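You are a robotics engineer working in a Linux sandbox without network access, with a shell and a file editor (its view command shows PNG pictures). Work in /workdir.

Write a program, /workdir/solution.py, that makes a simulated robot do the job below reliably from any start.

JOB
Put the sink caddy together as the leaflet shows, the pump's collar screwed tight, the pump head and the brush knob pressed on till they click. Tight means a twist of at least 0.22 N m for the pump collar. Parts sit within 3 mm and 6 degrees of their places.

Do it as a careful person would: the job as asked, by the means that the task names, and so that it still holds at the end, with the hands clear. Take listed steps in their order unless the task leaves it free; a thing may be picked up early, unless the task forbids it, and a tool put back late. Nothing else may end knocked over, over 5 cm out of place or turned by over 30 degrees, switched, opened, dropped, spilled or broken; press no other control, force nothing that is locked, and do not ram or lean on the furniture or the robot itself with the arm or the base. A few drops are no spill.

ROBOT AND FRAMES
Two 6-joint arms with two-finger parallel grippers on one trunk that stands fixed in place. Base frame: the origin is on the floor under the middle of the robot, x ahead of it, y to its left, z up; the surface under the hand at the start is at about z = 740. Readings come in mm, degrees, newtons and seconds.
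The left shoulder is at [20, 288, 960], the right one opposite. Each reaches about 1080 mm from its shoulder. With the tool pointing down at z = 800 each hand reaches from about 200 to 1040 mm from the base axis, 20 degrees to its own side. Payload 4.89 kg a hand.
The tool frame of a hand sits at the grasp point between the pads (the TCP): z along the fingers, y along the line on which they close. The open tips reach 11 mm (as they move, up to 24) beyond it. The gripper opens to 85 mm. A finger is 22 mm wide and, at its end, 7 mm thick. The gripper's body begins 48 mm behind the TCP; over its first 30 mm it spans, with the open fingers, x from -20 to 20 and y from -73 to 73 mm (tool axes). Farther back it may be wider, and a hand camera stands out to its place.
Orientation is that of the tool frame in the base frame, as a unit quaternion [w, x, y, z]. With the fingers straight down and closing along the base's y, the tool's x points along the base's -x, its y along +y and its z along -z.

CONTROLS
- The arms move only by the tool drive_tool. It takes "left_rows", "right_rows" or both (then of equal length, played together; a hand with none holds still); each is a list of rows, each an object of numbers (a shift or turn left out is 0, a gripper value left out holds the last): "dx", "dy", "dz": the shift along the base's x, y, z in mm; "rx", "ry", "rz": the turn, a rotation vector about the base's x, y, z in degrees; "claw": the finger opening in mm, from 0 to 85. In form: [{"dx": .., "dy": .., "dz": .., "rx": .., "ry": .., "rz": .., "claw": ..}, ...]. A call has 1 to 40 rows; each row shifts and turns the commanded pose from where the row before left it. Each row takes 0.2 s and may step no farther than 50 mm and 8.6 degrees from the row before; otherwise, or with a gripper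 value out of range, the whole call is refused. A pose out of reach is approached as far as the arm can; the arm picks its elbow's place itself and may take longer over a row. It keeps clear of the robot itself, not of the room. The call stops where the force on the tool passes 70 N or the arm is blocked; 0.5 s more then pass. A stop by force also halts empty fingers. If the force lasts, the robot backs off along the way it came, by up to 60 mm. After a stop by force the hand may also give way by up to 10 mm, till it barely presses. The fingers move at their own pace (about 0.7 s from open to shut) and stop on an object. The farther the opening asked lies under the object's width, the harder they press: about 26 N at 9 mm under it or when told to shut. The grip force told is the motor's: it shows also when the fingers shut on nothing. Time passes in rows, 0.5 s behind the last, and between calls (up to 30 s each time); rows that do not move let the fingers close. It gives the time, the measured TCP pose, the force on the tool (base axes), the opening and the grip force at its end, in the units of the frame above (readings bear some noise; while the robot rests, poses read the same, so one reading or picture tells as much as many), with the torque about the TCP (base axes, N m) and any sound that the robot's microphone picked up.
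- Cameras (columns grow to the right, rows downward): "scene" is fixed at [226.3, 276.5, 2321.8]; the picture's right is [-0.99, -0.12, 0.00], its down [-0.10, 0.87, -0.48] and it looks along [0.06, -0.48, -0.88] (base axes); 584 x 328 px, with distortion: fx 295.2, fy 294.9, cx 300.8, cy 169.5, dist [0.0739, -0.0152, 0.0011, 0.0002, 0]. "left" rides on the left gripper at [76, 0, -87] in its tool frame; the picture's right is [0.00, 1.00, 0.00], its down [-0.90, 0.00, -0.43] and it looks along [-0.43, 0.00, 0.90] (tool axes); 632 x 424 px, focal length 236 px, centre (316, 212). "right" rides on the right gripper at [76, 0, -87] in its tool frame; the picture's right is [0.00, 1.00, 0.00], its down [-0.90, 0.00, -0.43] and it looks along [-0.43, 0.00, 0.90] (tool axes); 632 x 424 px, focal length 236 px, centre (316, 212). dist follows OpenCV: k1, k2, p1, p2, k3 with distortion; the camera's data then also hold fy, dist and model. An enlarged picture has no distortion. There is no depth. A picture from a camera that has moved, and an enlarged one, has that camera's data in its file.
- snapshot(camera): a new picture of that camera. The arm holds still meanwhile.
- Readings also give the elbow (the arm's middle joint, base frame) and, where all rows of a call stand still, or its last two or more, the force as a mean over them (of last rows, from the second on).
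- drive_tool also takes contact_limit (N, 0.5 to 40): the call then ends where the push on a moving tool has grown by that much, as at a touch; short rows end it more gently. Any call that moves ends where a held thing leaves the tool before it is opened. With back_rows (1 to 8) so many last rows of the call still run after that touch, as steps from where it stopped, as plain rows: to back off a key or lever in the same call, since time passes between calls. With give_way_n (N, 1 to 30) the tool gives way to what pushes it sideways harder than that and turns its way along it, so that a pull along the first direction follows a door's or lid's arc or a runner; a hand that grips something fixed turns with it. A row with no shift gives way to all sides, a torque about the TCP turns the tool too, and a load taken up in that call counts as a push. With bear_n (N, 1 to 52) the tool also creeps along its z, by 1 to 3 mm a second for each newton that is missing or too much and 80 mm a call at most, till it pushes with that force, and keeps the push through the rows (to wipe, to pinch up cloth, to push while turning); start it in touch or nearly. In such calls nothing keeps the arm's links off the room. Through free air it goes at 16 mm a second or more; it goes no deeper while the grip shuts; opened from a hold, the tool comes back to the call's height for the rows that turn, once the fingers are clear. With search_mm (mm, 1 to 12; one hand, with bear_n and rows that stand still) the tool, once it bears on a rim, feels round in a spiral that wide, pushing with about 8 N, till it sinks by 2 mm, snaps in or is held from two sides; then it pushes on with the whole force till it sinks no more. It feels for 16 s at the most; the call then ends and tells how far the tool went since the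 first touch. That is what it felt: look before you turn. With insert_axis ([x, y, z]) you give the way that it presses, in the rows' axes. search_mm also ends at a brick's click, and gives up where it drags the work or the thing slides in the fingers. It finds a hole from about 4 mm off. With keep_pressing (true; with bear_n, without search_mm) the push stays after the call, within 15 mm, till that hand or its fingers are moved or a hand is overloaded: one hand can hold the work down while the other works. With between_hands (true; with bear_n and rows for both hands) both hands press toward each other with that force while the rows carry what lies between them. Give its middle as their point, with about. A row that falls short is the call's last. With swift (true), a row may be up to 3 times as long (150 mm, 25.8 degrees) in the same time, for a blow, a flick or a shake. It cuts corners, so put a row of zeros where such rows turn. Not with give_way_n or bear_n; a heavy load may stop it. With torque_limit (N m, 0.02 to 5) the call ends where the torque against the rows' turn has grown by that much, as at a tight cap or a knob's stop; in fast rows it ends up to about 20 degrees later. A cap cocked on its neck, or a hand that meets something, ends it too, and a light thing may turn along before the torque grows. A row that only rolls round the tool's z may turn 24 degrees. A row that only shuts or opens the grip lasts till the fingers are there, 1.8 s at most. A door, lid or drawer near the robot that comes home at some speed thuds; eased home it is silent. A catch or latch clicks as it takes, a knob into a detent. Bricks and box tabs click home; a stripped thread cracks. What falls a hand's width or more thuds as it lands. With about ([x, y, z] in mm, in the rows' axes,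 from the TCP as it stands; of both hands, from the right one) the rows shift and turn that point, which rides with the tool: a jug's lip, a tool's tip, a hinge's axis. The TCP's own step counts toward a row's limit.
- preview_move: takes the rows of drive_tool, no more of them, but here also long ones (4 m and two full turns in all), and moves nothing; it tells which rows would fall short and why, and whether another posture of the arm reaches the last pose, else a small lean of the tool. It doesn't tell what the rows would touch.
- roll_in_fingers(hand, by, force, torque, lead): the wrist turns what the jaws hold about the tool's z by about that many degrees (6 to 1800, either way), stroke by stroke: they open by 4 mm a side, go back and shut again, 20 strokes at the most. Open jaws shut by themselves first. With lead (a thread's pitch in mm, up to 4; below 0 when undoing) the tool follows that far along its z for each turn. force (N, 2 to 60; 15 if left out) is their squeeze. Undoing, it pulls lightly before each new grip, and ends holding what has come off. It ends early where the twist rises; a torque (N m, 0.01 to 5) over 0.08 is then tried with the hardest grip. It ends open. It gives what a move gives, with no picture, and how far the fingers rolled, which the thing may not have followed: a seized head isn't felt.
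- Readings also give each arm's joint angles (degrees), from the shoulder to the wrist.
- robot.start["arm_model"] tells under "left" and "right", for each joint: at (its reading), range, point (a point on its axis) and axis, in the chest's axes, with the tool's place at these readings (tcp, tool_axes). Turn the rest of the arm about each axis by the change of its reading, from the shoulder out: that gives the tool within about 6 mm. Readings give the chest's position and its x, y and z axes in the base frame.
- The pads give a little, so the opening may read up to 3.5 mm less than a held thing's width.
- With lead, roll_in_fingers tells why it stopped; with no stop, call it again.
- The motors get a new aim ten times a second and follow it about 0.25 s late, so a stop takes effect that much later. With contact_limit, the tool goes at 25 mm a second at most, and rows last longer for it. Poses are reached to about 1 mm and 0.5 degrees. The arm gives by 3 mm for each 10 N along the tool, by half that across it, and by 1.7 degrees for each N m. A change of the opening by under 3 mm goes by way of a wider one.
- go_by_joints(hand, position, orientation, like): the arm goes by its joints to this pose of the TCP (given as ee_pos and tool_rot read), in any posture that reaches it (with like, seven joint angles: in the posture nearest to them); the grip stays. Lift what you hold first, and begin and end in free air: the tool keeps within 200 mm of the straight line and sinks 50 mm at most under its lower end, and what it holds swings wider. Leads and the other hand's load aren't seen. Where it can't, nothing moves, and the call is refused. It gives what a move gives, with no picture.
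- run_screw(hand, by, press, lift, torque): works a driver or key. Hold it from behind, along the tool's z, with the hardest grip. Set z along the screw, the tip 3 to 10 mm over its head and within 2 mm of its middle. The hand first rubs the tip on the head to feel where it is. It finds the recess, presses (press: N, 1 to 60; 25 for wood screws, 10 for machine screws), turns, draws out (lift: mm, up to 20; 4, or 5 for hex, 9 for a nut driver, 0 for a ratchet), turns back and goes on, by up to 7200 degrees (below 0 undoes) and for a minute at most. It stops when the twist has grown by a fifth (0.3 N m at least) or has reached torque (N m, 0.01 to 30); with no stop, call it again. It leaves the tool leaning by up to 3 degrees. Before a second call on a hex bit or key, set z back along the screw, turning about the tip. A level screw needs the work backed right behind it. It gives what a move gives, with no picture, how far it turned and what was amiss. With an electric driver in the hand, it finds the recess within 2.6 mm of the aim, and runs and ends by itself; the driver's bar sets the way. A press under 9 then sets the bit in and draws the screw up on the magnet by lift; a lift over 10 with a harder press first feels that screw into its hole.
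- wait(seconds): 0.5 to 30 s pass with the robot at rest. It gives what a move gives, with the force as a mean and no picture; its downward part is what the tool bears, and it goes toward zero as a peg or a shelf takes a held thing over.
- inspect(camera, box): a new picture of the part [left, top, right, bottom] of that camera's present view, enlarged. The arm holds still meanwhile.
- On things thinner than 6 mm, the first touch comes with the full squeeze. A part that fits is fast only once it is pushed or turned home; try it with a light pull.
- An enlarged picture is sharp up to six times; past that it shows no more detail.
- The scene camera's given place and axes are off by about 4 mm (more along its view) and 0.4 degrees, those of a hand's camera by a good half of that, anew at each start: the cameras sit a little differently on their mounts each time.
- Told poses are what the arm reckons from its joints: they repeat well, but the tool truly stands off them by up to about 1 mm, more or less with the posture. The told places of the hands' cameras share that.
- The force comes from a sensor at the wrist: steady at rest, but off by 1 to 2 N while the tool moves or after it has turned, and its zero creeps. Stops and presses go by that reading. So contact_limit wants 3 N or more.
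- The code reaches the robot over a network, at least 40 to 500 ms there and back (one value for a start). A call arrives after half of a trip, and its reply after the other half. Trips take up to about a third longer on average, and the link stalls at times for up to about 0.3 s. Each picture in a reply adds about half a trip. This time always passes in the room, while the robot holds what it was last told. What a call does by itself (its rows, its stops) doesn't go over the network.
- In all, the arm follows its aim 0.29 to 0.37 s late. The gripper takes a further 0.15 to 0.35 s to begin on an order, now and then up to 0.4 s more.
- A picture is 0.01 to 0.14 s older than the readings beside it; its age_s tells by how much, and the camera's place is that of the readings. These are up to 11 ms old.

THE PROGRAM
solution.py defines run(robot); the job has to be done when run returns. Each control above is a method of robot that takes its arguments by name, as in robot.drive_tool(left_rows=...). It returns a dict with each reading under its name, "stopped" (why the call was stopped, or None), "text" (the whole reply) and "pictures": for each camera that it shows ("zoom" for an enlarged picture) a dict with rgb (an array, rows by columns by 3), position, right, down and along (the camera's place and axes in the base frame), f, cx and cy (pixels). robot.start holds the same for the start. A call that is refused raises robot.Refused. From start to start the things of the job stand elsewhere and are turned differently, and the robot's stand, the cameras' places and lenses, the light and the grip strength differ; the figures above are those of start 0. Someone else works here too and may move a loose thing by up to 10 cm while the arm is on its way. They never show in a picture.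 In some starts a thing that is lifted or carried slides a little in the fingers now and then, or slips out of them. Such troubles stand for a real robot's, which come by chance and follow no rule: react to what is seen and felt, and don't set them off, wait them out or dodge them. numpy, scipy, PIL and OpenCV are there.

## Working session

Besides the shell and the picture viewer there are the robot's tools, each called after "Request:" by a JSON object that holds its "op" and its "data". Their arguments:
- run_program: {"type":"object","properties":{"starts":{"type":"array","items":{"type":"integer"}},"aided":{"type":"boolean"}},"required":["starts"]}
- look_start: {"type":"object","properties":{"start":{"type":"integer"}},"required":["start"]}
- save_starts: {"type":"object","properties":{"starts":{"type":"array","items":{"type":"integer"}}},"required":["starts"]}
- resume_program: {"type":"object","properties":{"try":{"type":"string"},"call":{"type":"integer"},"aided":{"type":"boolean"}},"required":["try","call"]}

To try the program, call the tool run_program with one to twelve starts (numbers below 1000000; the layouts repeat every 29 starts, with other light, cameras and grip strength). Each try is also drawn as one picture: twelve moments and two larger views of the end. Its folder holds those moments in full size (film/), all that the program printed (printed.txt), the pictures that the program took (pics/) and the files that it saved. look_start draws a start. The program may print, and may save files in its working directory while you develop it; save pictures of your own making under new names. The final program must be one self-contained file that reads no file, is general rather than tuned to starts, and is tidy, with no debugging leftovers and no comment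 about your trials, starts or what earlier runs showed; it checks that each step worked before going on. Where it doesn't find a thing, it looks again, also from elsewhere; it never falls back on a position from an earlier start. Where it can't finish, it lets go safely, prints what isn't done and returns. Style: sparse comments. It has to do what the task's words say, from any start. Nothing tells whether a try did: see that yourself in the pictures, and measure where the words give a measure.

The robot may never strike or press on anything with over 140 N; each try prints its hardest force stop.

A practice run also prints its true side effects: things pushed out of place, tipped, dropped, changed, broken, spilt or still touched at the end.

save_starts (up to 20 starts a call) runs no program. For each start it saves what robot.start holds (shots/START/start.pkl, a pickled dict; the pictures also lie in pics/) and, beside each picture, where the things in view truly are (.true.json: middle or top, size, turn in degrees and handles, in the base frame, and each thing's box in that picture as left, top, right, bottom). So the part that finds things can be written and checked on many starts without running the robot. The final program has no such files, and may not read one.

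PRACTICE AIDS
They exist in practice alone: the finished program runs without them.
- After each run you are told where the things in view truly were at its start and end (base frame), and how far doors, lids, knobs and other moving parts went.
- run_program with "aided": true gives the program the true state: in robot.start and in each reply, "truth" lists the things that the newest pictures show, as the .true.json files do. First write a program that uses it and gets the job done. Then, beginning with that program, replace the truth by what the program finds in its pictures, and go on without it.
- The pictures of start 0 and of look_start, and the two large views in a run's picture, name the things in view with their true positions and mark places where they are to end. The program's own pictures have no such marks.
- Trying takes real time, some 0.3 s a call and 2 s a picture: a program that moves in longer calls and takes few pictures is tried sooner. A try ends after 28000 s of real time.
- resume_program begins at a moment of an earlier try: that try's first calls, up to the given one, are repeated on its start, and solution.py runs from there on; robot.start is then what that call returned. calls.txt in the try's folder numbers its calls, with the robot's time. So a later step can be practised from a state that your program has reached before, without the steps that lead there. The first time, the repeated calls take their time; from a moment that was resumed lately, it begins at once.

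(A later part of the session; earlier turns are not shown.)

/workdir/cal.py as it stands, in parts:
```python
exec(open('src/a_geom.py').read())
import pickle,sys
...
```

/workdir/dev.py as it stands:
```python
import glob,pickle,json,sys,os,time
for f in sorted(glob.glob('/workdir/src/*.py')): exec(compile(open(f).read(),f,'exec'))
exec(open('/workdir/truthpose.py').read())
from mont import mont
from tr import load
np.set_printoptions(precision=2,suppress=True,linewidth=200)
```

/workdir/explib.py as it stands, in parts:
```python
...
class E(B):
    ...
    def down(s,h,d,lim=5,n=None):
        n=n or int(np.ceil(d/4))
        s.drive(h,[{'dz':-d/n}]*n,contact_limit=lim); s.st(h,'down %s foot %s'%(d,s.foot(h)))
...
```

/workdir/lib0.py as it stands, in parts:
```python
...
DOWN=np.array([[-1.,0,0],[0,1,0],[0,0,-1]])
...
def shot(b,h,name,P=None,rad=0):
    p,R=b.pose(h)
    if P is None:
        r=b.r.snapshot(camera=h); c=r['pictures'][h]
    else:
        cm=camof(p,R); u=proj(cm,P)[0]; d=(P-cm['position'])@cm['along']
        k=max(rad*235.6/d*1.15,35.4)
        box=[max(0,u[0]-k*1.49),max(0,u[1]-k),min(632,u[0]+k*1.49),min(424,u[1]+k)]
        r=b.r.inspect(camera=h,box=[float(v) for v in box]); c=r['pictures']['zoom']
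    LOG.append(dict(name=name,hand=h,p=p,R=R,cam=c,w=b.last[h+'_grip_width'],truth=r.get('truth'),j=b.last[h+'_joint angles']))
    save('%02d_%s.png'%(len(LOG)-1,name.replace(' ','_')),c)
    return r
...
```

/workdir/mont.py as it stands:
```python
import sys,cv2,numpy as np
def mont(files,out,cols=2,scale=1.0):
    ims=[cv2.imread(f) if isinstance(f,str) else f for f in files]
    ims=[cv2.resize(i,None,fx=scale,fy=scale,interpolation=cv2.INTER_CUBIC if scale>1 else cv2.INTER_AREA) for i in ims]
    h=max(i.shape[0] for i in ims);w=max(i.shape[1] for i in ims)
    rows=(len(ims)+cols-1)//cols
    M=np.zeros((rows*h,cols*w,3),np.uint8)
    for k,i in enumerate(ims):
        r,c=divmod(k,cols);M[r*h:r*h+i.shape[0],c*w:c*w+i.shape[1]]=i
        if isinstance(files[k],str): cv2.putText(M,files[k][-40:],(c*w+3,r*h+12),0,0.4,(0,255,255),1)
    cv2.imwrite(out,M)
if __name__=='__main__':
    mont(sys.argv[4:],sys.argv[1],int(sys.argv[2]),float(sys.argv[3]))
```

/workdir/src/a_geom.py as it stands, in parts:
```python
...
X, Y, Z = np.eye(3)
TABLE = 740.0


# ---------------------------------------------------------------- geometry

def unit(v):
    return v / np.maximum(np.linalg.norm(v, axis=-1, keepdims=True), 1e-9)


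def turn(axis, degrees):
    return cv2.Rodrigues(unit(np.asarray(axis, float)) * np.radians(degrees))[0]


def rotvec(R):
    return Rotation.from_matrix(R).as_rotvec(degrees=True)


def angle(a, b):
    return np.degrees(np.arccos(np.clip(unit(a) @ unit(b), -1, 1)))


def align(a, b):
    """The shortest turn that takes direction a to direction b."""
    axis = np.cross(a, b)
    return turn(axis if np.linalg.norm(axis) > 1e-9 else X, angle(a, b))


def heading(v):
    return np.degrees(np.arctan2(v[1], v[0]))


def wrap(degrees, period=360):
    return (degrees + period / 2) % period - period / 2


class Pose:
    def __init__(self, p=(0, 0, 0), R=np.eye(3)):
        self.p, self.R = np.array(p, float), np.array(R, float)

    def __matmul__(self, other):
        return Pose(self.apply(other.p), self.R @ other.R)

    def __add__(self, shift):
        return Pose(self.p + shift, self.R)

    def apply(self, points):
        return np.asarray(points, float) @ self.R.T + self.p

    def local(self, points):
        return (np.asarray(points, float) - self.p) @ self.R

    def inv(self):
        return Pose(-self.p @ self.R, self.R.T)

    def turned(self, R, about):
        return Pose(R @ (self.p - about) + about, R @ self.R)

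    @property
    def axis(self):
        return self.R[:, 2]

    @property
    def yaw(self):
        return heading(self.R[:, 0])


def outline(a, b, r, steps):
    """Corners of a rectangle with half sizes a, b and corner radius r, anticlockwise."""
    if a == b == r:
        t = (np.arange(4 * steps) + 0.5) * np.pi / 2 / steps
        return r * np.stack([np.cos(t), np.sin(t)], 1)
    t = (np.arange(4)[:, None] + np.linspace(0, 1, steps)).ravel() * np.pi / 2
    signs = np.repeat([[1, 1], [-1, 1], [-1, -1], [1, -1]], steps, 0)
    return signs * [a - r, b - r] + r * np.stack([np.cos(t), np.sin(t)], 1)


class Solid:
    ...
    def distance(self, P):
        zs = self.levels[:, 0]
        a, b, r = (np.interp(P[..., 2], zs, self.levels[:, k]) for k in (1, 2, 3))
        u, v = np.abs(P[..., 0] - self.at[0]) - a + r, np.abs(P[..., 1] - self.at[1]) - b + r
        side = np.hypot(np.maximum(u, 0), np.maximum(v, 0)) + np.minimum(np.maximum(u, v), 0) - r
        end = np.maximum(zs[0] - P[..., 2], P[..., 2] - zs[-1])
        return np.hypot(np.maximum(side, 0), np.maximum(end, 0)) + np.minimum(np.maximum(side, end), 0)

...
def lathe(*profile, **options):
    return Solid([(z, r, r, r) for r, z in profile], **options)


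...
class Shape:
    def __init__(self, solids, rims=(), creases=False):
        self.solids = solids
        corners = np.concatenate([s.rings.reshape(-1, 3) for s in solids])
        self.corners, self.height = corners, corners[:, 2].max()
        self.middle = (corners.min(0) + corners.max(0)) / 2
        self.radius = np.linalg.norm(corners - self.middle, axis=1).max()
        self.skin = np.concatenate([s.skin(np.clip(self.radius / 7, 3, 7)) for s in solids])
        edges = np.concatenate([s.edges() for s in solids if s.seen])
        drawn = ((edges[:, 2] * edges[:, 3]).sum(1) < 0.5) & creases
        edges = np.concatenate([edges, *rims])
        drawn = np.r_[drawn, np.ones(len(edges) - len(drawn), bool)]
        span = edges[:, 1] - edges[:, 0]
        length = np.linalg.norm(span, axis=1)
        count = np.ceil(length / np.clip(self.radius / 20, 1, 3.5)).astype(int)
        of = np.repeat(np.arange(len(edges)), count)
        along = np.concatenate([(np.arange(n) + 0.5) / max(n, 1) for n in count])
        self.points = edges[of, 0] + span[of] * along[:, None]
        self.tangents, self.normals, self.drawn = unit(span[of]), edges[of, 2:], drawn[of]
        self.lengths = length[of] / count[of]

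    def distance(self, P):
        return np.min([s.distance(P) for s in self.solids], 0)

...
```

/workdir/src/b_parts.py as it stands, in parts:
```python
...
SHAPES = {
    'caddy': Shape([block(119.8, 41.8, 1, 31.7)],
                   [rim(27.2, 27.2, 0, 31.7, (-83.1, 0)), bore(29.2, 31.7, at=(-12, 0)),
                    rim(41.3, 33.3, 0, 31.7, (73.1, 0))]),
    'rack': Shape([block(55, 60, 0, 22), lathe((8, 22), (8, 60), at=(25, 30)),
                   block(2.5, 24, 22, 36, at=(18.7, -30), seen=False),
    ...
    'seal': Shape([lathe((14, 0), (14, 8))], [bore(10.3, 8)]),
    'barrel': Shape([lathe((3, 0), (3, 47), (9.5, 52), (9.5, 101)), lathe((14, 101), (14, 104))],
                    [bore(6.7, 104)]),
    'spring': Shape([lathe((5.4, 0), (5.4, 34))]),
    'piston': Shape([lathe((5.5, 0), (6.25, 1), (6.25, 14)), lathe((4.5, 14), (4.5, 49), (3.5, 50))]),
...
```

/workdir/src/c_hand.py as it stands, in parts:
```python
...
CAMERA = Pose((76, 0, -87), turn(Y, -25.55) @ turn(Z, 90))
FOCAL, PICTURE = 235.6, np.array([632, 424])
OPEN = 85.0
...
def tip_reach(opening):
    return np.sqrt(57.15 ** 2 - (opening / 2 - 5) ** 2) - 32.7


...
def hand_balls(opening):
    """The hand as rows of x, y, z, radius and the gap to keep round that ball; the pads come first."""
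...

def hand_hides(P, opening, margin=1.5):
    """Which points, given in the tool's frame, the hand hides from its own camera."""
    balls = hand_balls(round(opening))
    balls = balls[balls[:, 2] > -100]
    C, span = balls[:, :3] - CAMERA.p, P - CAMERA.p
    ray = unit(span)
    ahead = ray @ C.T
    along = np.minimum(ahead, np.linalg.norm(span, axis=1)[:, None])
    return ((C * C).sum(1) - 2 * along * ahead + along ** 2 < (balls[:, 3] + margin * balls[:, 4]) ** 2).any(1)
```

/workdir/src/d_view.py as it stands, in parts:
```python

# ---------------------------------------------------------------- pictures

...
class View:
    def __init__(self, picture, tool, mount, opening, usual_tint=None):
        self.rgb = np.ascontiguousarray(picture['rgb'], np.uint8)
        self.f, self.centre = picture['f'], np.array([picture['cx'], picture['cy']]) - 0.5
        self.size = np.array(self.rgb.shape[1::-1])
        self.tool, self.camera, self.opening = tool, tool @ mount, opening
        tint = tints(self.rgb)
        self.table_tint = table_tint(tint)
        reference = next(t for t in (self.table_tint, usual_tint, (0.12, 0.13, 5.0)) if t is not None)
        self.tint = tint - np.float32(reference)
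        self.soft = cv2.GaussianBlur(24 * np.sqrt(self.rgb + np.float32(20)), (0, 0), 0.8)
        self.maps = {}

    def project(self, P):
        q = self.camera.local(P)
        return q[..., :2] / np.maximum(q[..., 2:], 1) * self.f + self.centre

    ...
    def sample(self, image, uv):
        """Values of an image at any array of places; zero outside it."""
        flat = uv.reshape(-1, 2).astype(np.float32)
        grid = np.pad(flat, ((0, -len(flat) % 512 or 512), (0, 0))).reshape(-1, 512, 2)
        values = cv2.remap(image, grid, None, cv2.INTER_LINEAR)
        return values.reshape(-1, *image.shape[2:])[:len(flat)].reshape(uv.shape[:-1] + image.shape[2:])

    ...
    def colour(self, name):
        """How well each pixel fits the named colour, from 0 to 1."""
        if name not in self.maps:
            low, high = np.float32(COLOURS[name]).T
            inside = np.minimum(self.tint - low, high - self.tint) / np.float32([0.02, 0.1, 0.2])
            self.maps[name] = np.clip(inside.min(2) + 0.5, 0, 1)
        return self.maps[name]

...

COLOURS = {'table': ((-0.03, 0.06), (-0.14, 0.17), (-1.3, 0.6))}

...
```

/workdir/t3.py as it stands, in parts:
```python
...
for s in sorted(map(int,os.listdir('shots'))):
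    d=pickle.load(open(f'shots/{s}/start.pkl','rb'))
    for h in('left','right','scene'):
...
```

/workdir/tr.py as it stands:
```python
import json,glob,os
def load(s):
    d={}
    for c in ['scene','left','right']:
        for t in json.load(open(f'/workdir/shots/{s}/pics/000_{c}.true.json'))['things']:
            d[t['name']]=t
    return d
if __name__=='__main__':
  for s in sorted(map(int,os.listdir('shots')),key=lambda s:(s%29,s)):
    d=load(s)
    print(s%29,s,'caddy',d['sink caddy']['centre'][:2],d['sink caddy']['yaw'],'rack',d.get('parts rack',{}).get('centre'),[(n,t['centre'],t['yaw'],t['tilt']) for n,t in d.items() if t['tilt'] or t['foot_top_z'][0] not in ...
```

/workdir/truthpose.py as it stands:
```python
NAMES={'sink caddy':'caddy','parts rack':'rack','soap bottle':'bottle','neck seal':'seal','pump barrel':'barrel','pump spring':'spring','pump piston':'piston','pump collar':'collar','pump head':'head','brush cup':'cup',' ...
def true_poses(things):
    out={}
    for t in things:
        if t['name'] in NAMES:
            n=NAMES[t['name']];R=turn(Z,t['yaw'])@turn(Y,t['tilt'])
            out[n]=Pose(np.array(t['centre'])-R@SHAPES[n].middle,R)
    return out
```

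View /workdir/view/a.png

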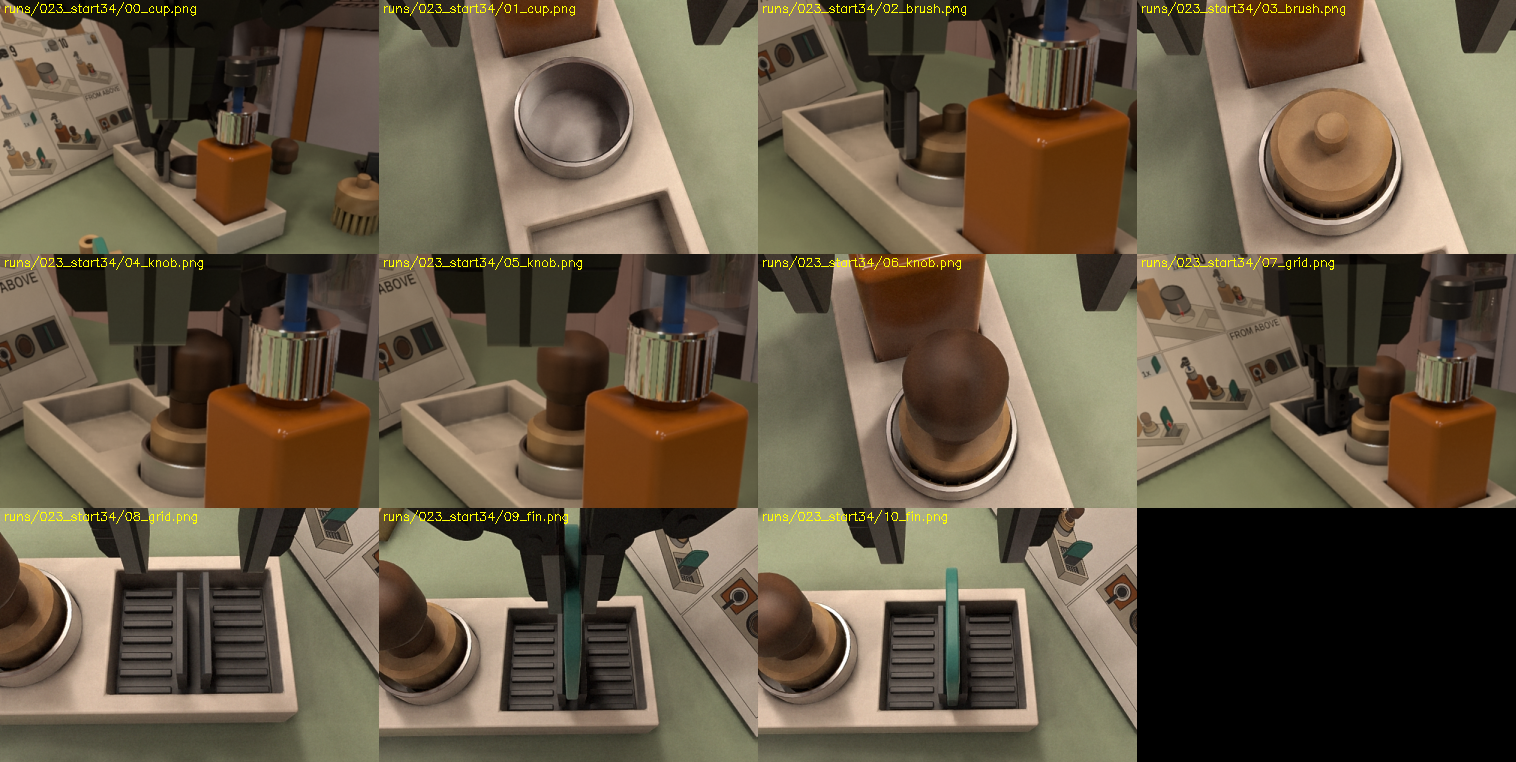

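```bash
cd /workdir; python3 - <<'E'
s=open('src/a_geom.py').read()
a=s.index('class Pose:'); b=s.index('def outline(')
s=s[:a]+'''class Pose:
    """A place and an orientation, or a whole array of them."""

    def __init__(self, p=(0, 0, 0), R=np.eye(3)):
        p, R = np.array(p, float), np.array(R, float)
        many = np.broadcast_shapes(p.shape[:-1], R.shape[:-2])
        self.p, self.R = np.broadcast_to(p, many + (3,)), np.broadcast_to(R, many + (3, 3))

    def __matmul__(self, other):
        return Pose((self.R @ other.p[..., None])[..., 0] + self.p, self.R @ other.R)

    def __add__(self, shift):
        return Pose(self.p + shift, self.R)

    def __getitem__(self, index):
        return Pose(self.p[index], self.R[index])

    def __len__(self):
        return len(self.p)

    def apply(self, points):
        P = np.asarray(points, float)
        return P @ self.R.swapaxes(-1, -2) + (self.p[..., None, :] if P.ndim > 1 else self.p)

    def local(self, points):
        P = np.asarray(points, float)
        return (P - (self.p[..., None, :] if P.ndim > 1 else self.p)) @ self.R

    def inv(self):
        return Pose(-self.p @ self.R, self.R.T)

    def turned(self, R, about):
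        return Pose(R @ (self.p - about) + about, R @ self.R)

    def back(self, distance):
        return self + -distance * self.axis

    @property
    def axis(self):
        return self.R[..., 2]

    @property
    def yaw(self):
        return heading(self.R[:, 0])


def stack(poses):
    return Pose([pose.p for pose in poses], [pose.R for pose in poses])


'''+s[b:]
s=s.replace('''def angle(a, b):
    return np.degrees(np.arccos(np.clip(unit(a) @ unit(b), -1, 1)))''','''def angle(a, b):
    return np.degrees(np.arccos(np.clip((unit(a) * unit(b)).sum(-1), -1, 1)))''')
s=s.replace('''def unit(v):
    return v / np.maximum(np.linalg.norm(v, axis=-1, keepdims=True), 1e-9)''','''def length(v):
    return np.sqrt(np.einsum('...i,...i', v, v))


def unit(v):
    return v / np.maximum(length(v), 1e-9)[..., None]''')
s=s.replace('''        length = np.linalg.norm(span, axis=1)
        count = np.ceil(length / np.clip''','''        count = np.ceil(length(span) / np.clip''').replace('self.lengths = length[of] / count[of]','self.lengths = length(span)[of] / count[of]')
s=s.replace('''TABLE = 740.0
''','''TABLE = 740.0


class Trouble(Exception):
    """A step went wrong; it may be tried again."""
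''')
open('src/a_geom.py','w').write(s)

s=open('src/b_parts.py').read()
s=s.replace("(9.5, 101)), lathe((14, 101), (14, 104))","(9.5, 100)), lathe((14, 100), (14, 104))").replace("lathe((5.4, 0), (5.4, 34))","lathe((5.55, 0), (5.55, 34))")
s+='''

class Fitting:
    """How a part goes in: on which parent and where, and how it may be held and laid down.

    entry: height over the seat where it meets the parent; drop: height from which it may be let go;
    period: turn about its axis after which it looks the same, 0 if round;
    holds: level, width and heading of each line on which the fingers may close;
    rests: tilts in which it can stay on the table.
    """

    def __init__(self, parent, seat, entry, drop, holds, rests=(0, 90), period=0, reversible=False, snaps=False):
        self.parent, self.seat, self.entry, self.drop, self.holds = parent, np.array(seat, float), entry, drop, holds
        self.rests, self.period, self.reversible, self.snaps = rests, period, reversible, snaps


STEPS = {
    'bottle': Fitting('caddy', (-83.1, 0, 11), 21, 0, [(70, 52, 90), (50, 52, 90)], period=90),
    'seal': Fitting('bottle', (0, 0, 108), 0, 0, [(5.2, 28, 90)], reversible=True),
    'barrel': Fitting('bottle', (0, 0, 16), 100, 46, [(102, 28, 90), (84, 19, 90), (70, 19, 90)], (85, 180)),
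    'spring': Fitting('barrel', (0, 0, 55), 49, 38, [(27, 11.1, 90)], reversible=True),
    'piston': Fitting('barrel', (0, 0, 89), 15, 0, [(40, 9, 90), (31, 9, 90)], (0, 93)),
    'collar': Fitting('piston', (0, 0, -2), 52, 0, [(16, 36.5, 90)], (0, 90, 180)),
    'head': Fitting('piston', (0, 0, 39), 11, 0, [(12, 26, a) for a in (0, 180, 20, -20, 160, 200)],
                    (0, 90, 180), period=360, snaps=True),
    'cup': Fitting('caddy', (-12, 0, 11), 21, 6, [(29.5, 56, 90), (18, 56, 90)], (0, 90, 180)),
    'brush': Fitting('cup', (0, 0, 4), 32, 6, [(37, 45, 90), (53, 12, 90)]),
    'knob': Fitting('brush', (0, 0, 46), 12, 0, [(29.5, 35.5, 90)], (0, 90, 77), snaps=True),
    'grid': Fitting('caddy', (73.1, 0, 11), 21, 6, [(22, 16, 0), (27, 52, 90)], (0, 90, 138, 180), period=180),
    'fin': Fitting('grid', (0, 0, 3), 29, 6, [(60, 5.8, 0), (48, 60, 90)], (90,), period=180),
}
'''
open('src/b_parts.py','w').write(s)

s=open('src/c_hand.py').read()
a=s.index('def hand_hides')
s=s[:a]+'''def hand_hides(P, opening):
    """Which points, given in the tool's frame, the hand hides from its own camera."""
    balls = hand_balls(round(opening))
    balls = balls[balls[:, 2] > -100]
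    C, span = balls[:, :3] - CAMERA.p, P - CAMERA.p
    ahead = unit(span) @ C.T
    along = np.minimum(ahead, length(span)[:, None])
    covered = (C * C).sum(1) - 2 * along * ahead + along ** 2 < (balls[:, 3] + 1.5 * balls[:, 4]) ** 2
    between_pads = (abs(P[:, 1]) < opening / 2 - 0.7) & (span[:, 2] > -0.75 * span[:, 0])
    return covered.any(1) & ~between_pads
'''
open('src/c_hand.py','w').write(s)
E
cat > src/f_arm.py <<'E'


# ---------------------------------------------------------------- an arm

ARM_BASE, REACH = np.array([60, -420, 960.0]), 806
WRIST_RADII = np.array([64, 50, 64, 50, 64, 50, 50, 50.0])


class Arm:
    def __init__(self, robot, side):
        self.robot, self.side = robot, side
        self.mirror = np.array([1, 1 if side == 'right' else -1, 1])
        self.mount, self.calibration, self.table_tint = CAMERA, 0, None
        self.holding, self.in_hand, self.width = None, None, 0
        self.sounds = []
        self.read(robot.start)

    def read(self, reply):
        w, x, y, z = reply[f'{self.side}_tool_rot']
        self.pose = Pose(reply[f'{self.side}_ee_pos'], Rotation.from_quat([x, y, z, w]).as_matrix())
        self.opening = min(reply[f'{self.side}_grip_width'], OPEN)
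        self.force = np.array(reply[f'{self.side}_ft_force'])
        self.moment = np.array(reply[f'{self.side}_moment'])

    def posture(self, tool):
        """For tool poses: the reach left in the arm, the wrist's roll, and points along wrist and forearm."""
        z, x = tool.axis * self.mirror, tool.R[..., 0] * self.mirror
        third = tool.p * self.mirror - 242 * z - ARM_BASE
        out = length(third[..., :2])
        pan = np.arctan2(third[..., 1], third[..., 0]) - np.arcsin(133.3 / np.maximum(out, 134))
        across = np.stack([-np.sin(pan), np.cos(pan), 0 * pan], -1)
        link = unit(np.cross(z, across))
        second = third - 99.7 * link
        first = second - 133.3 * across
        roll = np.degrees(np.arctan2((np.cross(link, -x) * z).sum(-1), -(x * link).sum(-1))) * self.mirror[1]
        span, toward = length(first), unit(first)
        bend = np.arccos(np.clip((span ** 2 + 392 ** 2 - 425 ** 2) / (2 * 392 * span), -1, 1))[..., None]
        forearm = np.cross(toward, across) * np.sin(bend) - toward * np.cos(bend)
        points = [third, (third + second) / 2, second, (second + first) / 2]
        points = np.stack(points + [first + d * forearm for d in (0, 70, 140, 210)], -2)
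        allowed = (out > 290) & (abs(roll) < 168) & (points[..., 0].min(-1) > 40)
        return np.where(allowed, REACH - span, -100), roll, (points + ARM_BASE) * self.mirror

    def balls(self, tool, opening):
        hand = hand_balls(round(opening))
        centres = np.concatenate([tool.apply(hand[:, :3]), self.posture(tool)[2]], -2)
        return centres, np.r_[hand[:, 3] + hand[:, 4], WRIST_RADII]

    def between(self, a, b, step):
        """Poses on the straight way from a to b, on which the wrist rolls within its range."""
        twist = heading(((align(a.axis, b.axis) @ a.R).T @ b.R)[:, 0])
        roll = self.posture(b)[1] - self.posture(a)[1]
        twist = roll + wrap(twist - roll)
        count = int(max(length(b.p - a.p) / step, np.hypot(twist, 1.3 * angle(a.axis, b.axis)) / 8)) + 1
        return stack([Pose(a.p + s * (b.p - a.p),
                           align(a.axis, a.axis + s * (b.axis - a.axis)) @ a.R @ turn(Z, s * twist))
                      for s in np.linspace(0, 1, count + 1)])

    def drive(self, rows, **options):
        """Plays the rows; tells whether a limit among the options ended them."""
        for k in range(0, len(rows), 40):
            reply = self.robot.drive_tool(**{f'{self.side}_rows': rows[k:k + 40]}, **options)
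            self.read(reply)
            self.sounds.append(str(reply.get('heard')))
            stopped = reply['stopped'] or ''
            if self.holding and (self.opening < self.width - 4 or 'left the tool' in stopped):
                raise Trouble(f'the {self.holding} slipped')
            if stopped and 'asked' not in stopped:
                raise Trouble(stopped)
            if stopped:
                return True
        return False

    def follow(self, poses, step=45, **options):
        rows, last = [], self.pose
        for pose in poses:
            move = np.r_[pose.p - last.p, rotvec(pose.R @ last.R.T)]
            count = int(max(length(move[:3]) / step, length(move[3:]) / 8.5)) + 1
            rows += [dict(zip(('dx', 'dy', 'dz', 'rx', 'ry', 'rz'), (move / count).tolist()))] * count
            last = pose
        touched = self.drive(rows + [{}, {}], **options)
        if not touched and length(self.pose.p - last.p) > 12:
            raise Trouble(f'the {self.side} arm fell short')
        return touched

    def move(self, pose, step=45, **options):
        return self.follow(self.between(self.pose, pose, step)[1:], step, **options)

    def move_exactly(self, pose, step=15):
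        for _ in range(4):
            self.move(pose, step)
            if length((self.pose.p - pose.p) * [1, 1, 0.4]) < 0.35:
                break

    def feel(self, pose, force):
        return self.move(pose, 4, contact_limit=force)

    def set_fingers(self, opening):
        opening = float(min(opening, OPEN))
        if abs(opening - self.opening) > 1:
            self.drive([{'claw': opening}])

    def let_go(self, opening):
        self.holding = None
        self.set_fingers(opening)

    def picture(self, box):
        box = [float(v) for v in box]
        for _ in range(3):
            picture = self.robot.inspect(camera=self.side, box=box)['pictures']['zoom']
            if np.percentile(picture['rgb'], 80) > 55:
                break
        return picture

    def box_round(self, P, margin):
        """The part of the picture that shows points given in the tool's frame."""
        q = self.mount.local(P)
        uv = q[:, :2] / np.maximum(q[:, 2:], 20) * FOCAL + PICTURE / 2
        share = ((np.ptp(uv, axis=0) + 2 * margin * FOCAL / np.median(q[:, 2])) / PICTURE).max()
        half = np.clip(share, 1 / 6, 0.9) * PICTURE / 2
        middle = np.clip((uv.min(0) + uv.max(0)) / 2, half, PICTURE - half)
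        return np.r_[middle - half, middle + half]

    def view(self, picture):
        axes = np.array([picture[key] for key in ('right', 'down', 'along')]).T
        tool = Pose(self.pose.p, Rotation.from_matrix(axes @ CAMERA.R.T).as_matrix())
        return View(picture, tool, self.mount, self.opening, self.table_tint)

    def view_of(self, P, margin):
        view = self.view(self.picture(self.box_round(self.pose.local(P), margin)))
        view.held = {self.holding: view.tool @ self.in_hand} if self.holding else {}
        return view

    def calibrate(self):
        pictures = [self.picture(self.box_round([(0, y, 0)], 28)) for y in (46, -46)]
        mount, support = calibrate(pictures, self.opening)
        if support > self.calibration:
            self.mount, self.calibration = mount, support
E
cat > src/g_scene.py <<'E'


# ---------------------------------------------------------------- what stands where

CELL, ROOMY = 8.0, 30.0
GROUND = np.stack(np.meshgrid(np.arange(0, 1500, CELL), np.arange(-1000, 1000, CELL), TABLE, indexing='ij'), -1)[:, :, 0]


def filled_hull(cells):
    mask = np.zeros(GROUND.shape[:2], np.uint8)
    return cv2.fillConvexPoly(mask, cv2.convexHull(np.int32(cells[:, ::-1])), 1) > 0


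def distance_to(mask):
    return ndimage.distance_transform_edt(~mask) * CELL


def cell_of(P, grid):
    index = np.rint((P - GROUND[0, 0]) / CELL).astype(int)[..., :grid.ndim]
    return grid[tuple(np.moveaxis(np.clip(index, 0, np.array(grid.shape) - 1), -1, 0))]


class Scene:
    def __init__(self):
        self.poses = {}
        self.inland = self.field = None

    def bare(self, view):
        """The pixels that show the table or a known part."""
        mask = np.uint8(view.colour('table') > 0.5)
        for name, pose in self.poses.items():
            corners = pose.apply(SHAPES[name].corners)
            if view.camera.local(corners)[:, 2].min() > 30:
                hull = cv2.convexHull(np.int32(view.project(corners)))
                cv2.polylines(cv2.fillConvexPoly(mask, hull, 1), [hull], True, 1, 9)
        return cv2.morphologyEx(mask, cv2.MORPH_OPEN, np.ones((5, 5))) * view.unhidden

    def map(self, views):
        """Finds the table, and the room that walls and things other than the parts may fill."""
        masks = [self.bare(view) for view in views]

        def seen_through(P):
            return np.any([view.sample(mask, view.project(P)) > 0.9 for view, mask in zip(views, masks)], 0)

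        free = seen_through(GROUND)
        labels, count = ndimage.label(ndimage.binary_dilation(ndimage.binary_opening(free), iterations=3))
        if not count:
            raise Trouble('no table in sight')
        cells = np.argwhere(free & (labels == np.bincount(labels.ravel())[1:].argmax() + 1))
        table = filled_hull(cells)
        self.inland = distance_to(~table) - distance_to(table)

        levels = np.arange(0, 400, CELL)
        height = np.zeros(table.shape)
        taken = table & ~free
        clear = seen_through(GROUND[taken][:, None] + levels[:, None] * Z)
        height[taken] = np.where(clear.any(1), levels[clear.argmax(1)], levels[-1])
        height = np.minimum(height, np.minimum(30 + 2 * distance_to(free), 270))

        own = (np.array([(x, y) for x in (0, 480) for y in (-560, 560)]) - GROUND[0, 0, :2]) / CELL
        height += np.minimum(0.8 * distance_to(filled_hull(np.r_[cells, own])), 270)
        ways = np.array([turn(Z, a) @ X for a in range(-70, 71, 2)])
        inward = ways[np.ptp(GROUND[table] @ ways.T, axis=0).argmin()]
        height[GROUND @ inward > (GROUND[table] @ inward).max()] = np.inf
        self.field = np.float32(distance_to(levels < height[..., None]) - CELL / 2)

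    def gap_to_parts(self, P, radius, ignore=()):
        radius = np.broadcast_to(radius, P.shape[:-1])
        gap = np.full(radius.shape, ROOMY)
        low = P[..., 2] - radius < TABLE + 180 + ROOMY
        P, radius, least = P[low], radius[low], gap[low]
        for name, pose in self.poses.items():
            if name not in ignore:
                corners = pose.apply(SHAPES[name].corners)
                near = np.flatnonzero(P[:, 2] - radius < corners[:, 2].max() + least)
                outside = length(P[near] - np.clip(P[near], corners.min(0), corners.max(0)))
                near = near[outside - radius[near] < np.maximum(least[near], 0.1)]
                least[near] = np.minimum(least[near], SHAPES[name].distance(pose.local(P[near])) - radius[near])
        gap[low] = least
        return gap

    def gap(self, P, radius, ignore=()):
        """The room between balls and everything else, up to ROOMY."""
        fixed = np.minimum(P[..., 2] - TABLE, cell_of(P, self.field))
        return np.minimum(fixed - radius, self.gap_to_parts(P, radius, ignore))

    def open_ground(self, ignore):
        """For each cell of the table, how far the nearest thing or edge is."""
        room = np.minimum(self.inland - 25, self.field[..., 0])
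        for name, pose in self.poses.items():
            if name != ignore:
                outline_cells = (pose.apply(SHAPES[name].corners) - GROUND[0, 0])[:, :2] / CELL
                room = np.minimum(room, distance_to(filled_hull(np.rint(outline_cells))))
        return room
E
python3 - <<'E'
s=open('/workdir/src/d_view.py').read()
s=s.replace("        self.maps = {}\n","        self.maps, self.held = {}, {}\n").replace("((-0.03, 0.06), (-0.14","((-0.05, 0.06), (-0.14")
open('/workdir/src/d_view.py','w').write(s)
E
cat > t6.py <<'E'
exec(open('dev.py').read())
class R: pass
ims=[]
for s in range(29):
    r=R(); r.start=pickle.load(open(f'shots/{s}/start.pkl','rb'))
    arms=[Arm(r,h) for h in('left','right')]
    if s<3: print([(a.posture(a.pose)[:2],r.start[a.side+'_joint angles'][-1]) for a in arms], list(r.start['pictures']))
    sc=Scene(); t=time.time(); sc.map([a.view(r.start['pictures'][a.side]) for a in arms])
    h=(sc.field<0).sum(2); im=cv2.applyColorMap(np.uint8(h*5),cv2.COLORMAP_VIRIDIS); im[abs(sc.inland)<=8]=255
    for n,p in true_poses(load(s).values()).items():
        c=(p.p-GROUND[0,0])/CELL; cv2.circle(im,(int(c[1]),int(c[0])),1,(0,0,255),-1)
    im=im[::-1,::-1].copy(); cv2.putText(im,str(s),(100,180),0,.5,(255,255,255)); ims.append(im)
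print(time.time()-t)
mont(ims,'view/a.png',6)
E
python3 t6.py
```

```text
[((array(249.38), np.float64(-16.910218563175878)), 16.8), ((array(273.4), np.float64(0.7444141004220537)), 0.7)] ['scene', 'right', 'left']
[((array(256.73), np.float64(6.6453022100718355)), -6.7), ((array(268.2), np.float64(14.97967684221438)), 14.8)] ['scene', 'right', 'left']
[((array(176.32), np.float64(-0.4111778156702838)), 0.3), ((array(284.28), np.float64(9.992275388767979)), 9.9)] ['scene', 'right', 'left']
0.5270934104919434
```

View /workdir/view/a.png

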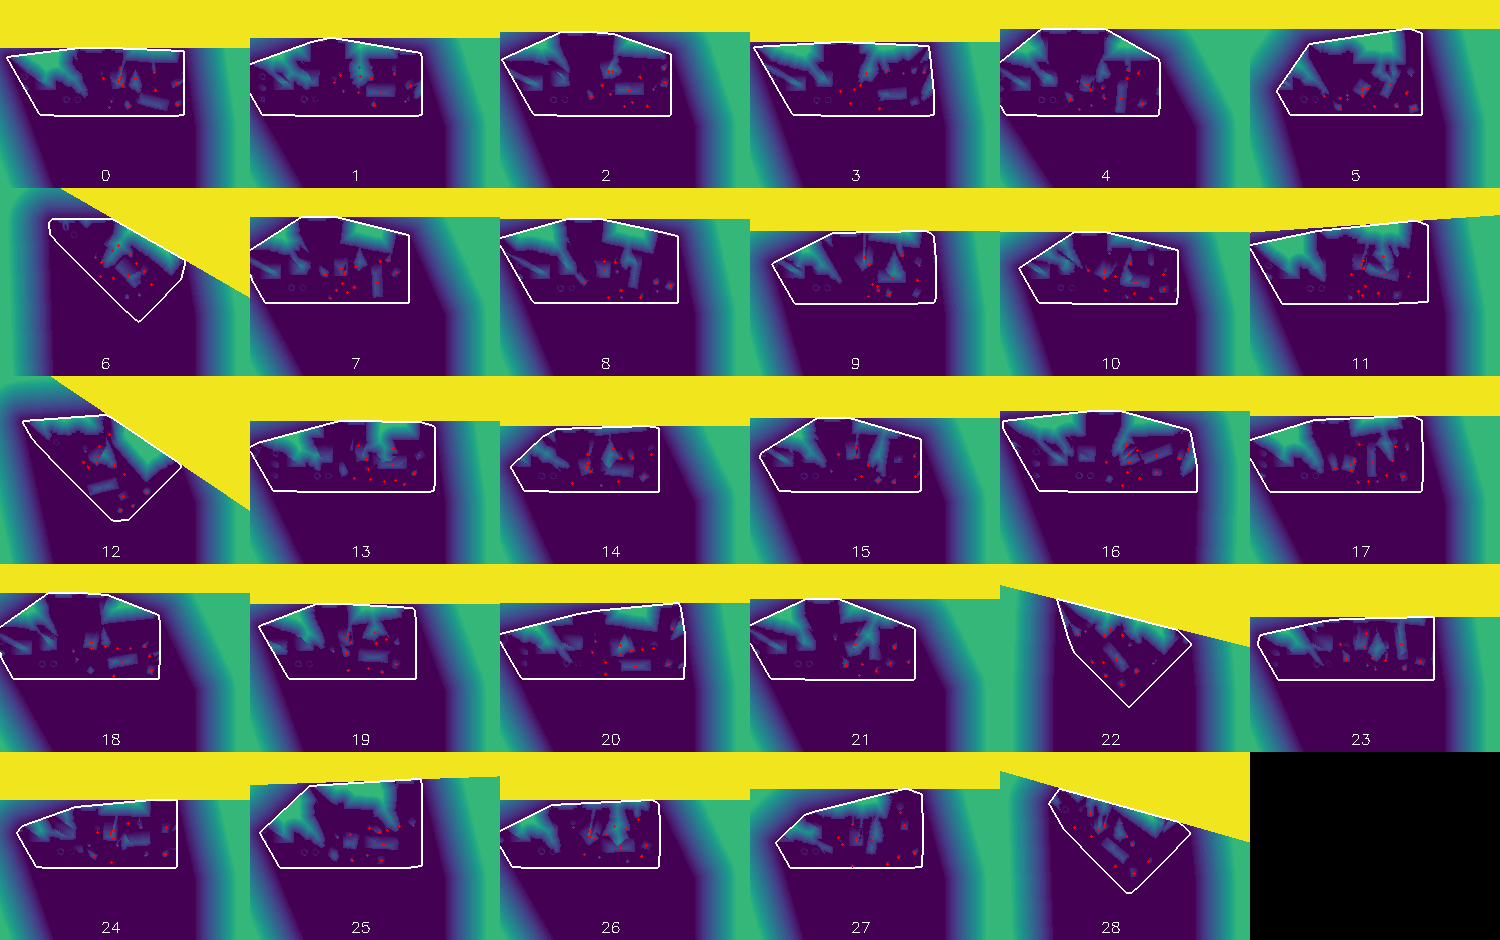

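```bash
cd /workdir; python3 - <<'E'
s=open('src/g_scene.py').read()
a=s.index("        ways = np.array"); b=s.index("        self.field = np.float32")
s=s[:a]+'''        depths = {a: GROUND[table] @ turn(Z, a) @ X for a in range(-60, 61)}
        square = max(depths, key=lambda a: (depths[a] < depths[a].min() + 2 * CELL).sum())
        for a in {square - 90, square, square + 90} & set(depths):
            height[GROUND @ turn(Z, a) @ X > depths[a].max()] = np.inf
'''+s[b:]
open('src/g_scene.py','w').write(s)
E
cat > src/h_plan.py <<'E'


# ---------------------------------------------------------------- planning

# Places on a pad that may take a part: offset from its middle, distance from its tip, cost.
PAD_SPOTS = ((0, 12, 0), (0, 7, 0.2), (0, 3.6, 1), (6, 3.6, 1.6), (-6, 3.6, 1.6))
SPARE_OPENINGS = ((22, 0), (13, 0.15), (7, 0.8))
RELEASE, STAND_OFF = 8, 60


def opened(grasp, width, spare):
    balls = hand_balls(round(min(width + spare, OPEN)))
    return grasp.apply(balls[:, :3]), balls


@lru_cache(None)
def grasps_of(name):
    """Tool poses in the part's frame, their widths and their costs."""
    shape, found = SHAPES[name], []
    for (level, width, across), pitch, (x, bite, cost) in product(STEPS[name].holds, range(-165, 181, 15), PAD_SPOTS):
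        R = turn(Z, across - 90) @ turn(Y, pitch) @ DOWN
        grasp = Pose(level * Z - R @ (x, 0, tip_reach(width) - bite), R)
        P, balls = opened(grasp, width, 0)
        shut = shape.distance(P) - balls[:, 3] - balls[:, 4] + 1.6
        P, balls = opened(stack([grasp.back(d) for d in (0, 12, 24)]), width, RELEASE)
        if min(shut.min(), (shape.distance(P) - balls[:, 3] - balls[:, 4]).min()) > 0:
            found.append((grasp, width, cost + 0.3 * STEPS[name].holds.index((level, width, across)) ** 0.5))
    grasps, widths, costs = zip(*found)
    return stack(grasps), np.array(widths), np.array(costs)


def levelled(pose):
    """The pose of a round part, spun about its axis so that its y axis is level."""
    return Pose(pose.p, turn(Z, heading(pose.axis)) @ turn(Y, angle(pose.axis, Z)))


def alike(name, pose):
    """All poses in which the part looks as it does in this one."""
    step = STEPS[name]
    turns = [Pose(R=turn(Z, a)) for a in range(0, 360, step.period or 15)]
    if step.reversible:
        turns += [Pose(SHAPES[name].height * Z, turn(Y, 180)) @ spin for spin in turns]
    return (pose if step.period else levelled(pose)) @ stack(turns)


def resting(name, R, middle, level=TABLE):
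    """The pose in which a part, so turned, rests on that level with its middle over the given point."""
    shape = SHAPES[name]
    p = middle - R @ shape.middle
    return Pose((p[0], p[1], level - (shape.corners @ R[2]).min()), R)


def crowding(gap, comfort):
    return np.where(gap < 0, np.inf, np.maximum(1 - gap / comfort, 0) ** 2)


class Reach:
    """For each grasp of a part in one pose: what it costs an arm, and with which tool pose and opening."""

    def __init__(self, scene, arm, name, pose, seat=False, ignore=()):
        step = STEPS[name]
        grasps, widths, costs = grasps_of(name)
        self.arm, self.pose = arm, pose
        parts = alike(name, pose)
        tools = parts[None] @ grasps[:, None]
        rise = step.entry + 12 if seat else 50
        lifts = np.array([0, 6, 12, 20, 30, 38, 46, 70, rise] if seat else [0, 15])
        lifts = lifts[lifts <= rise]
        left, roll, _ = arm.posture(tools)
        left = np.min([left, arm.posture(tools + rise * Z)[0], arm.posture(tools.back(STAND_OFF))[0]], 0)
        tilt, askew = angle(tools.axis, -Z), abs(tools.R[..., 2, 1])
        cost = (tilt / 35) ** 2 + (roll / 200) ** 2 + 4 * askew + crowding(left, 25) + costs[:, None] / 2
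        cost[(tilt > 67) | (askew > 0.55)] = np.inf
        spare, drop = np.zeros(cost.shape), np.zeros(cost.shape)

        def gap(poses, opening):
            return scene.gap(*arm.balls(poses, min(opening, OPEN)), (name, *ignore))

        for width in set(widths):
            at = np.isfinite(cost) & (widths == width)[:, None]
            if at.any():
                tool, first = tools[at], np.flatnonzero(lifts <= (step.drop if seat else 0))
                shut = np.array([gap(tool + lift * Z, width).min(1) for lift in lifts])
                shut = np.minimum.accumulate(shut[::-1])[::-1][first]
                prices = 1.5 * crowding(shut, 4) + lifts[first, None] / 25
                drop[at], cost[at] = lifts[prices.argmin(0)], cost[at] + prices.min(0)
                at &= np.isfinite(cost)
            if at.any():
                tool = tools[at] + drop[at][:, None] * Z
                way = stack([tool.back(d) for d in (0, 15, 35, STAND_OFF)])
                choices = np.array([(RELEASE, 0)] if seat else SPARE_OPENINGS)
                gaps = np.array([gap(way, width + extra).min(0) for extra in choices[:, 0]])
                prices = crowding(gaps.min(2), 4) + crowding(gaps[..., PAD_BALLS:].min(2), 12) + choices[:, 1:]
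                spare[at], cost[at] = choices[prices.argmin(0), 0], cost[at] + prices.min(0)
        best = np.arange(len(cost)), cost.argmin(1)
        self.cost, self.tool, self.part = cost[best], tools[best], parts[best[1]]
        self.opening, self.drop, self.width = np.minimum(widths + spare[best], OPEN), drop[best], widths


def cheapest(starts, goals):
    """The best pair of reaches of one arm with a common grasp: cost, start, goal and grasp."""
    pairs = [((a.cost + b.cost).min(), a, b, (a.cost + b.cost).argmin())
             for a in starts for b in goals if a.arm is b.arm]
    return min(pairs, key=lambda pair: pair[0], default=(np.inf,))


def free_spots(scene, arms, name):
    room = scene.open_ground(name) - SHAPES[name].radius
    far = [length((GROUND * arm.mirror - ARM_BASE)[..., :2]) for arm in arms]
    spots = []
    for distance in (np.maximum(*far), *far):
        value = np.minimum(room, 70) - np.maximum(distance - 800, 0) / 3 - length(GROUND - scene.poses[name].p) / 40
        spots.append(GROUND.reshape(-1, 3)[np.where(room > 10, value, -np.inf).argmax()])
        room = np.where(length(GROUND - spots[-1]) < 60, 0, room)
    return spots


def plan_transfer(scene, arms, name, seat):
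    """The next carry that brings a part to its seat: straight there, or first to a free spot on the table."""
    step = STEPS[name]
    starts = [Reach(scene, arm, name, scene.poses[name]) for arm in arms]
    goals = [Reach(scene, arm, name, seat, True) for arm in arms]
    direct = cheapest(starts, goals)
    if direct[0] < 8 or not any(np.isfinite(start.cost).any() for start in starts):
        return direct
    spots, stops, best = free_spots(scene, arms, name), [], direct
    for tilt in step.rests[:2]:
        yaws = range(0, 360 if tilt else step.period or 1, 45)
        for spot, yaw in product(spots, yaws):
            pose = resting(name, turn(Z, yaw) @ turn(Y, tilt), spot)
            stops.append(([Reach(scene, arm, name, pose) for arm in arms], 4 if tilt else 1))
        onward = [cheapest(stop, goals)[0] + price for stop, price in stops]
        onward = [min([cost] + [cheapest(stop, later)[0] + price + rest for (later, _), rest in zip(stops, onward)])
                  for (stop, price), cost in zip(stops, onward)]
        for (stop, _), rest in zip(stops, onward):
            cost, *carry = cheapest(starts, stop)
            if cost + rest < best[0]:
                best = cost + rest, *carry
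        if np.isfinite(best[0]):
            break
    return best


def clearance(scene, arm, tools):
    gap = scene.gap(*arm.balls(tools, arm.opening)).min(-1)
    if arm.holding:
        skin = SHAPES[arm.holding].skin
        gap = np.minimum(gap, scene.gap((tools @ arm.in_hand).apply(skin[::len(skin) // 90 + 1]), 0).min(-1))
    return gap


def plan_route(scene, arm, goal):
    """Poses that lead the tool to the goal, rising over what is in the way."""
    line = arm.between(arm.pose, goal, 14)
    lifts = np.arange(-216, 330, 12)
    zero = np.flatnonzero(lifts == 0)[0]
    tools = line[:, None] + lifts[:, None] * Z
    left = arm.posture(tools)[0]
    comfort = 14 if arm.holding else 28
    straight = clearance(scene, arm, line)
    if left[:, zero].min() > -6 and straight.min() >= min(comfort, straight[0], straight[-1]) - 0.5:
        if not arm.holding or len(line) < 8:
            return line[1:]
    z = tools.p[..., 2]
    usable = (left > -6) & (z > TABLE) & (z < TABLE + 380)
    gap = np.full(z.shape, -100.0)
    gap[usable] = clearance(scene, arm, tools[usable])
    cost = 4 * np.maximum(1 - gap / comfort, 0) ** 2 + (z - TABLE) / (300 if arm.holding else 3000)
    least = np.full((len(line), 1), 3.0)
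    least[:2], least[-2:] = min(3, straight[0] - 1), min(3, straight[-1] - 1)
    least[0] = min(3, straight[0] - 1)
    cost = np.where(gap < least, 1e6, cost + 0.15)

    total, came = np.where(lifts == 0, 0, np.inf), []
    for column in cost:
        climb = np.cumsum(column)
        ways = total[:, None] + abs(climb - column / 2 - (climb - column / 2)[:, None]) + (column + column[:, None]) / 2
        came.append(ways.argmin(0))
        total = ways.min(0)
    if total[zero] >= 1e6:
        return None
    route, level = [], zero
    for k in reversed(range(len(line))):
        route.append(tools[k, level])
        if came[k][level] != level:
            level = came[k][level]
            route.append(tools[k, level])
    return route[-2::-1]
E
cat > t7.py <<'E'
exec(open('dev.py').read())
class R: pass
def seat_of(sc,n):
    st=STEPS[n]; return Pose(sc.poses[st.parent].apply(st.seat),sc.poses['caddy'].R)
for s in map(int,sys.argv[1:]):
    r=R(); r.start=pickle.load(open(f'shots/{s}/start.pkl','rb'))
    arms=[Arm(r,h) for h in('left','right')]
    sc=Scene(); T={}
    for k in (s,s+29,s+58):
        if os.path.exists(f'shots/{k}'): T.update(load(k))
    sc.poses=true_poses(T.values())
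    sc.map([a.view(r.start['pictures'][a.side]) for a in arms])
    sc.field=np.full((188,250,50),100,np.float32)
    o=[]; t=time.time()
    for n in STEPS:
        seat=seat_of(sc,n)
        if n in sc.poses:
          for hop in range(4):
            pl=plan_transfer(sc,arms,n,seat)
            if not np.isfinite(pl[0]): o.append(n.upper()+' NONE'); break
            c,a,b,g=pl
            if c>4 or b.pose is not seat: o.append('%s %s %.1f t%d/%d w%d d%d%s'%(n,a.arm.side[0],c,angle(a.tool[g].axis,-Z),angle(b.tool[g].axis,-Z),a.width[g],b.drop[g],'' if b.pose is seat else ' VIA%d'%angle(b.pose.axis,Z)))
            if b.pose is seat: break
            sc.poses[n]=b.pose
        sc.poses[n]=seat+(-9*Z if n=='collar' else 0*Z)
    print(s,'%.0fs'%(time.time()-t),'; '.join(o),flush=True)
E
(OMP_NUM_THREADS=1 python3 t7.py $(seq 0 14) > o1.txt 2>&1 & OMP_NUM_THREADS=1 python3 t7.py $(seq 15 28) > o2.txt 2>&1; wait; cat o1.txt o2.txt)
```

```text
0 19s SEAL NONE
1 17s 
2 18s barrel l 4.1 t42/45 w28 d20
3 29s barrel l 8.8 t41/59 w19 d38
4 27s barrel l 9.0 t4/4 w19 d0 VIA85; barrel l 4.2 t40/45 w28 d12
5 17s 
6 16s barrel l 4.4 t45/45 w28 d12
7 17s 
8 19s barrel l 5.6 t45/45 w28 d12
9 16s SPRING NONE
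10 31s barrel l 8.9 t0/4 w28 d0 VIA85; barrel l 4.2 t40/45 w28 d12
11 23s piston l 9.1 t33/59 w9 d0 VIA0
12 35s barrel l 10.4 t4/4 w19 d0 VIA85; barrel l 4.1 t40/45 w28 d12
13 17s barrel l 6.7 t42/45 w28 d12
14 15s 
15 22s seal l 8.1 t0/0 w28 d0 VIA0
16 16s SEAL NONE
17 17s 
18 19s 
19 17s 
20 15s 
21 16s 
22 22s head r 4.8 t29/29 w26 d0 VIA0
23 33s barrel l 13.9 t40/9 w19 d0 VIA85; barrel r 4.2 t40/45 w28 d12
24 18s 
25 26s barrel l 15.9 t33/34 w19 d0 VIA85; barrel l 4.2 t40/45 w28 d12
26 14s 
27 15s 
28 17s 
```

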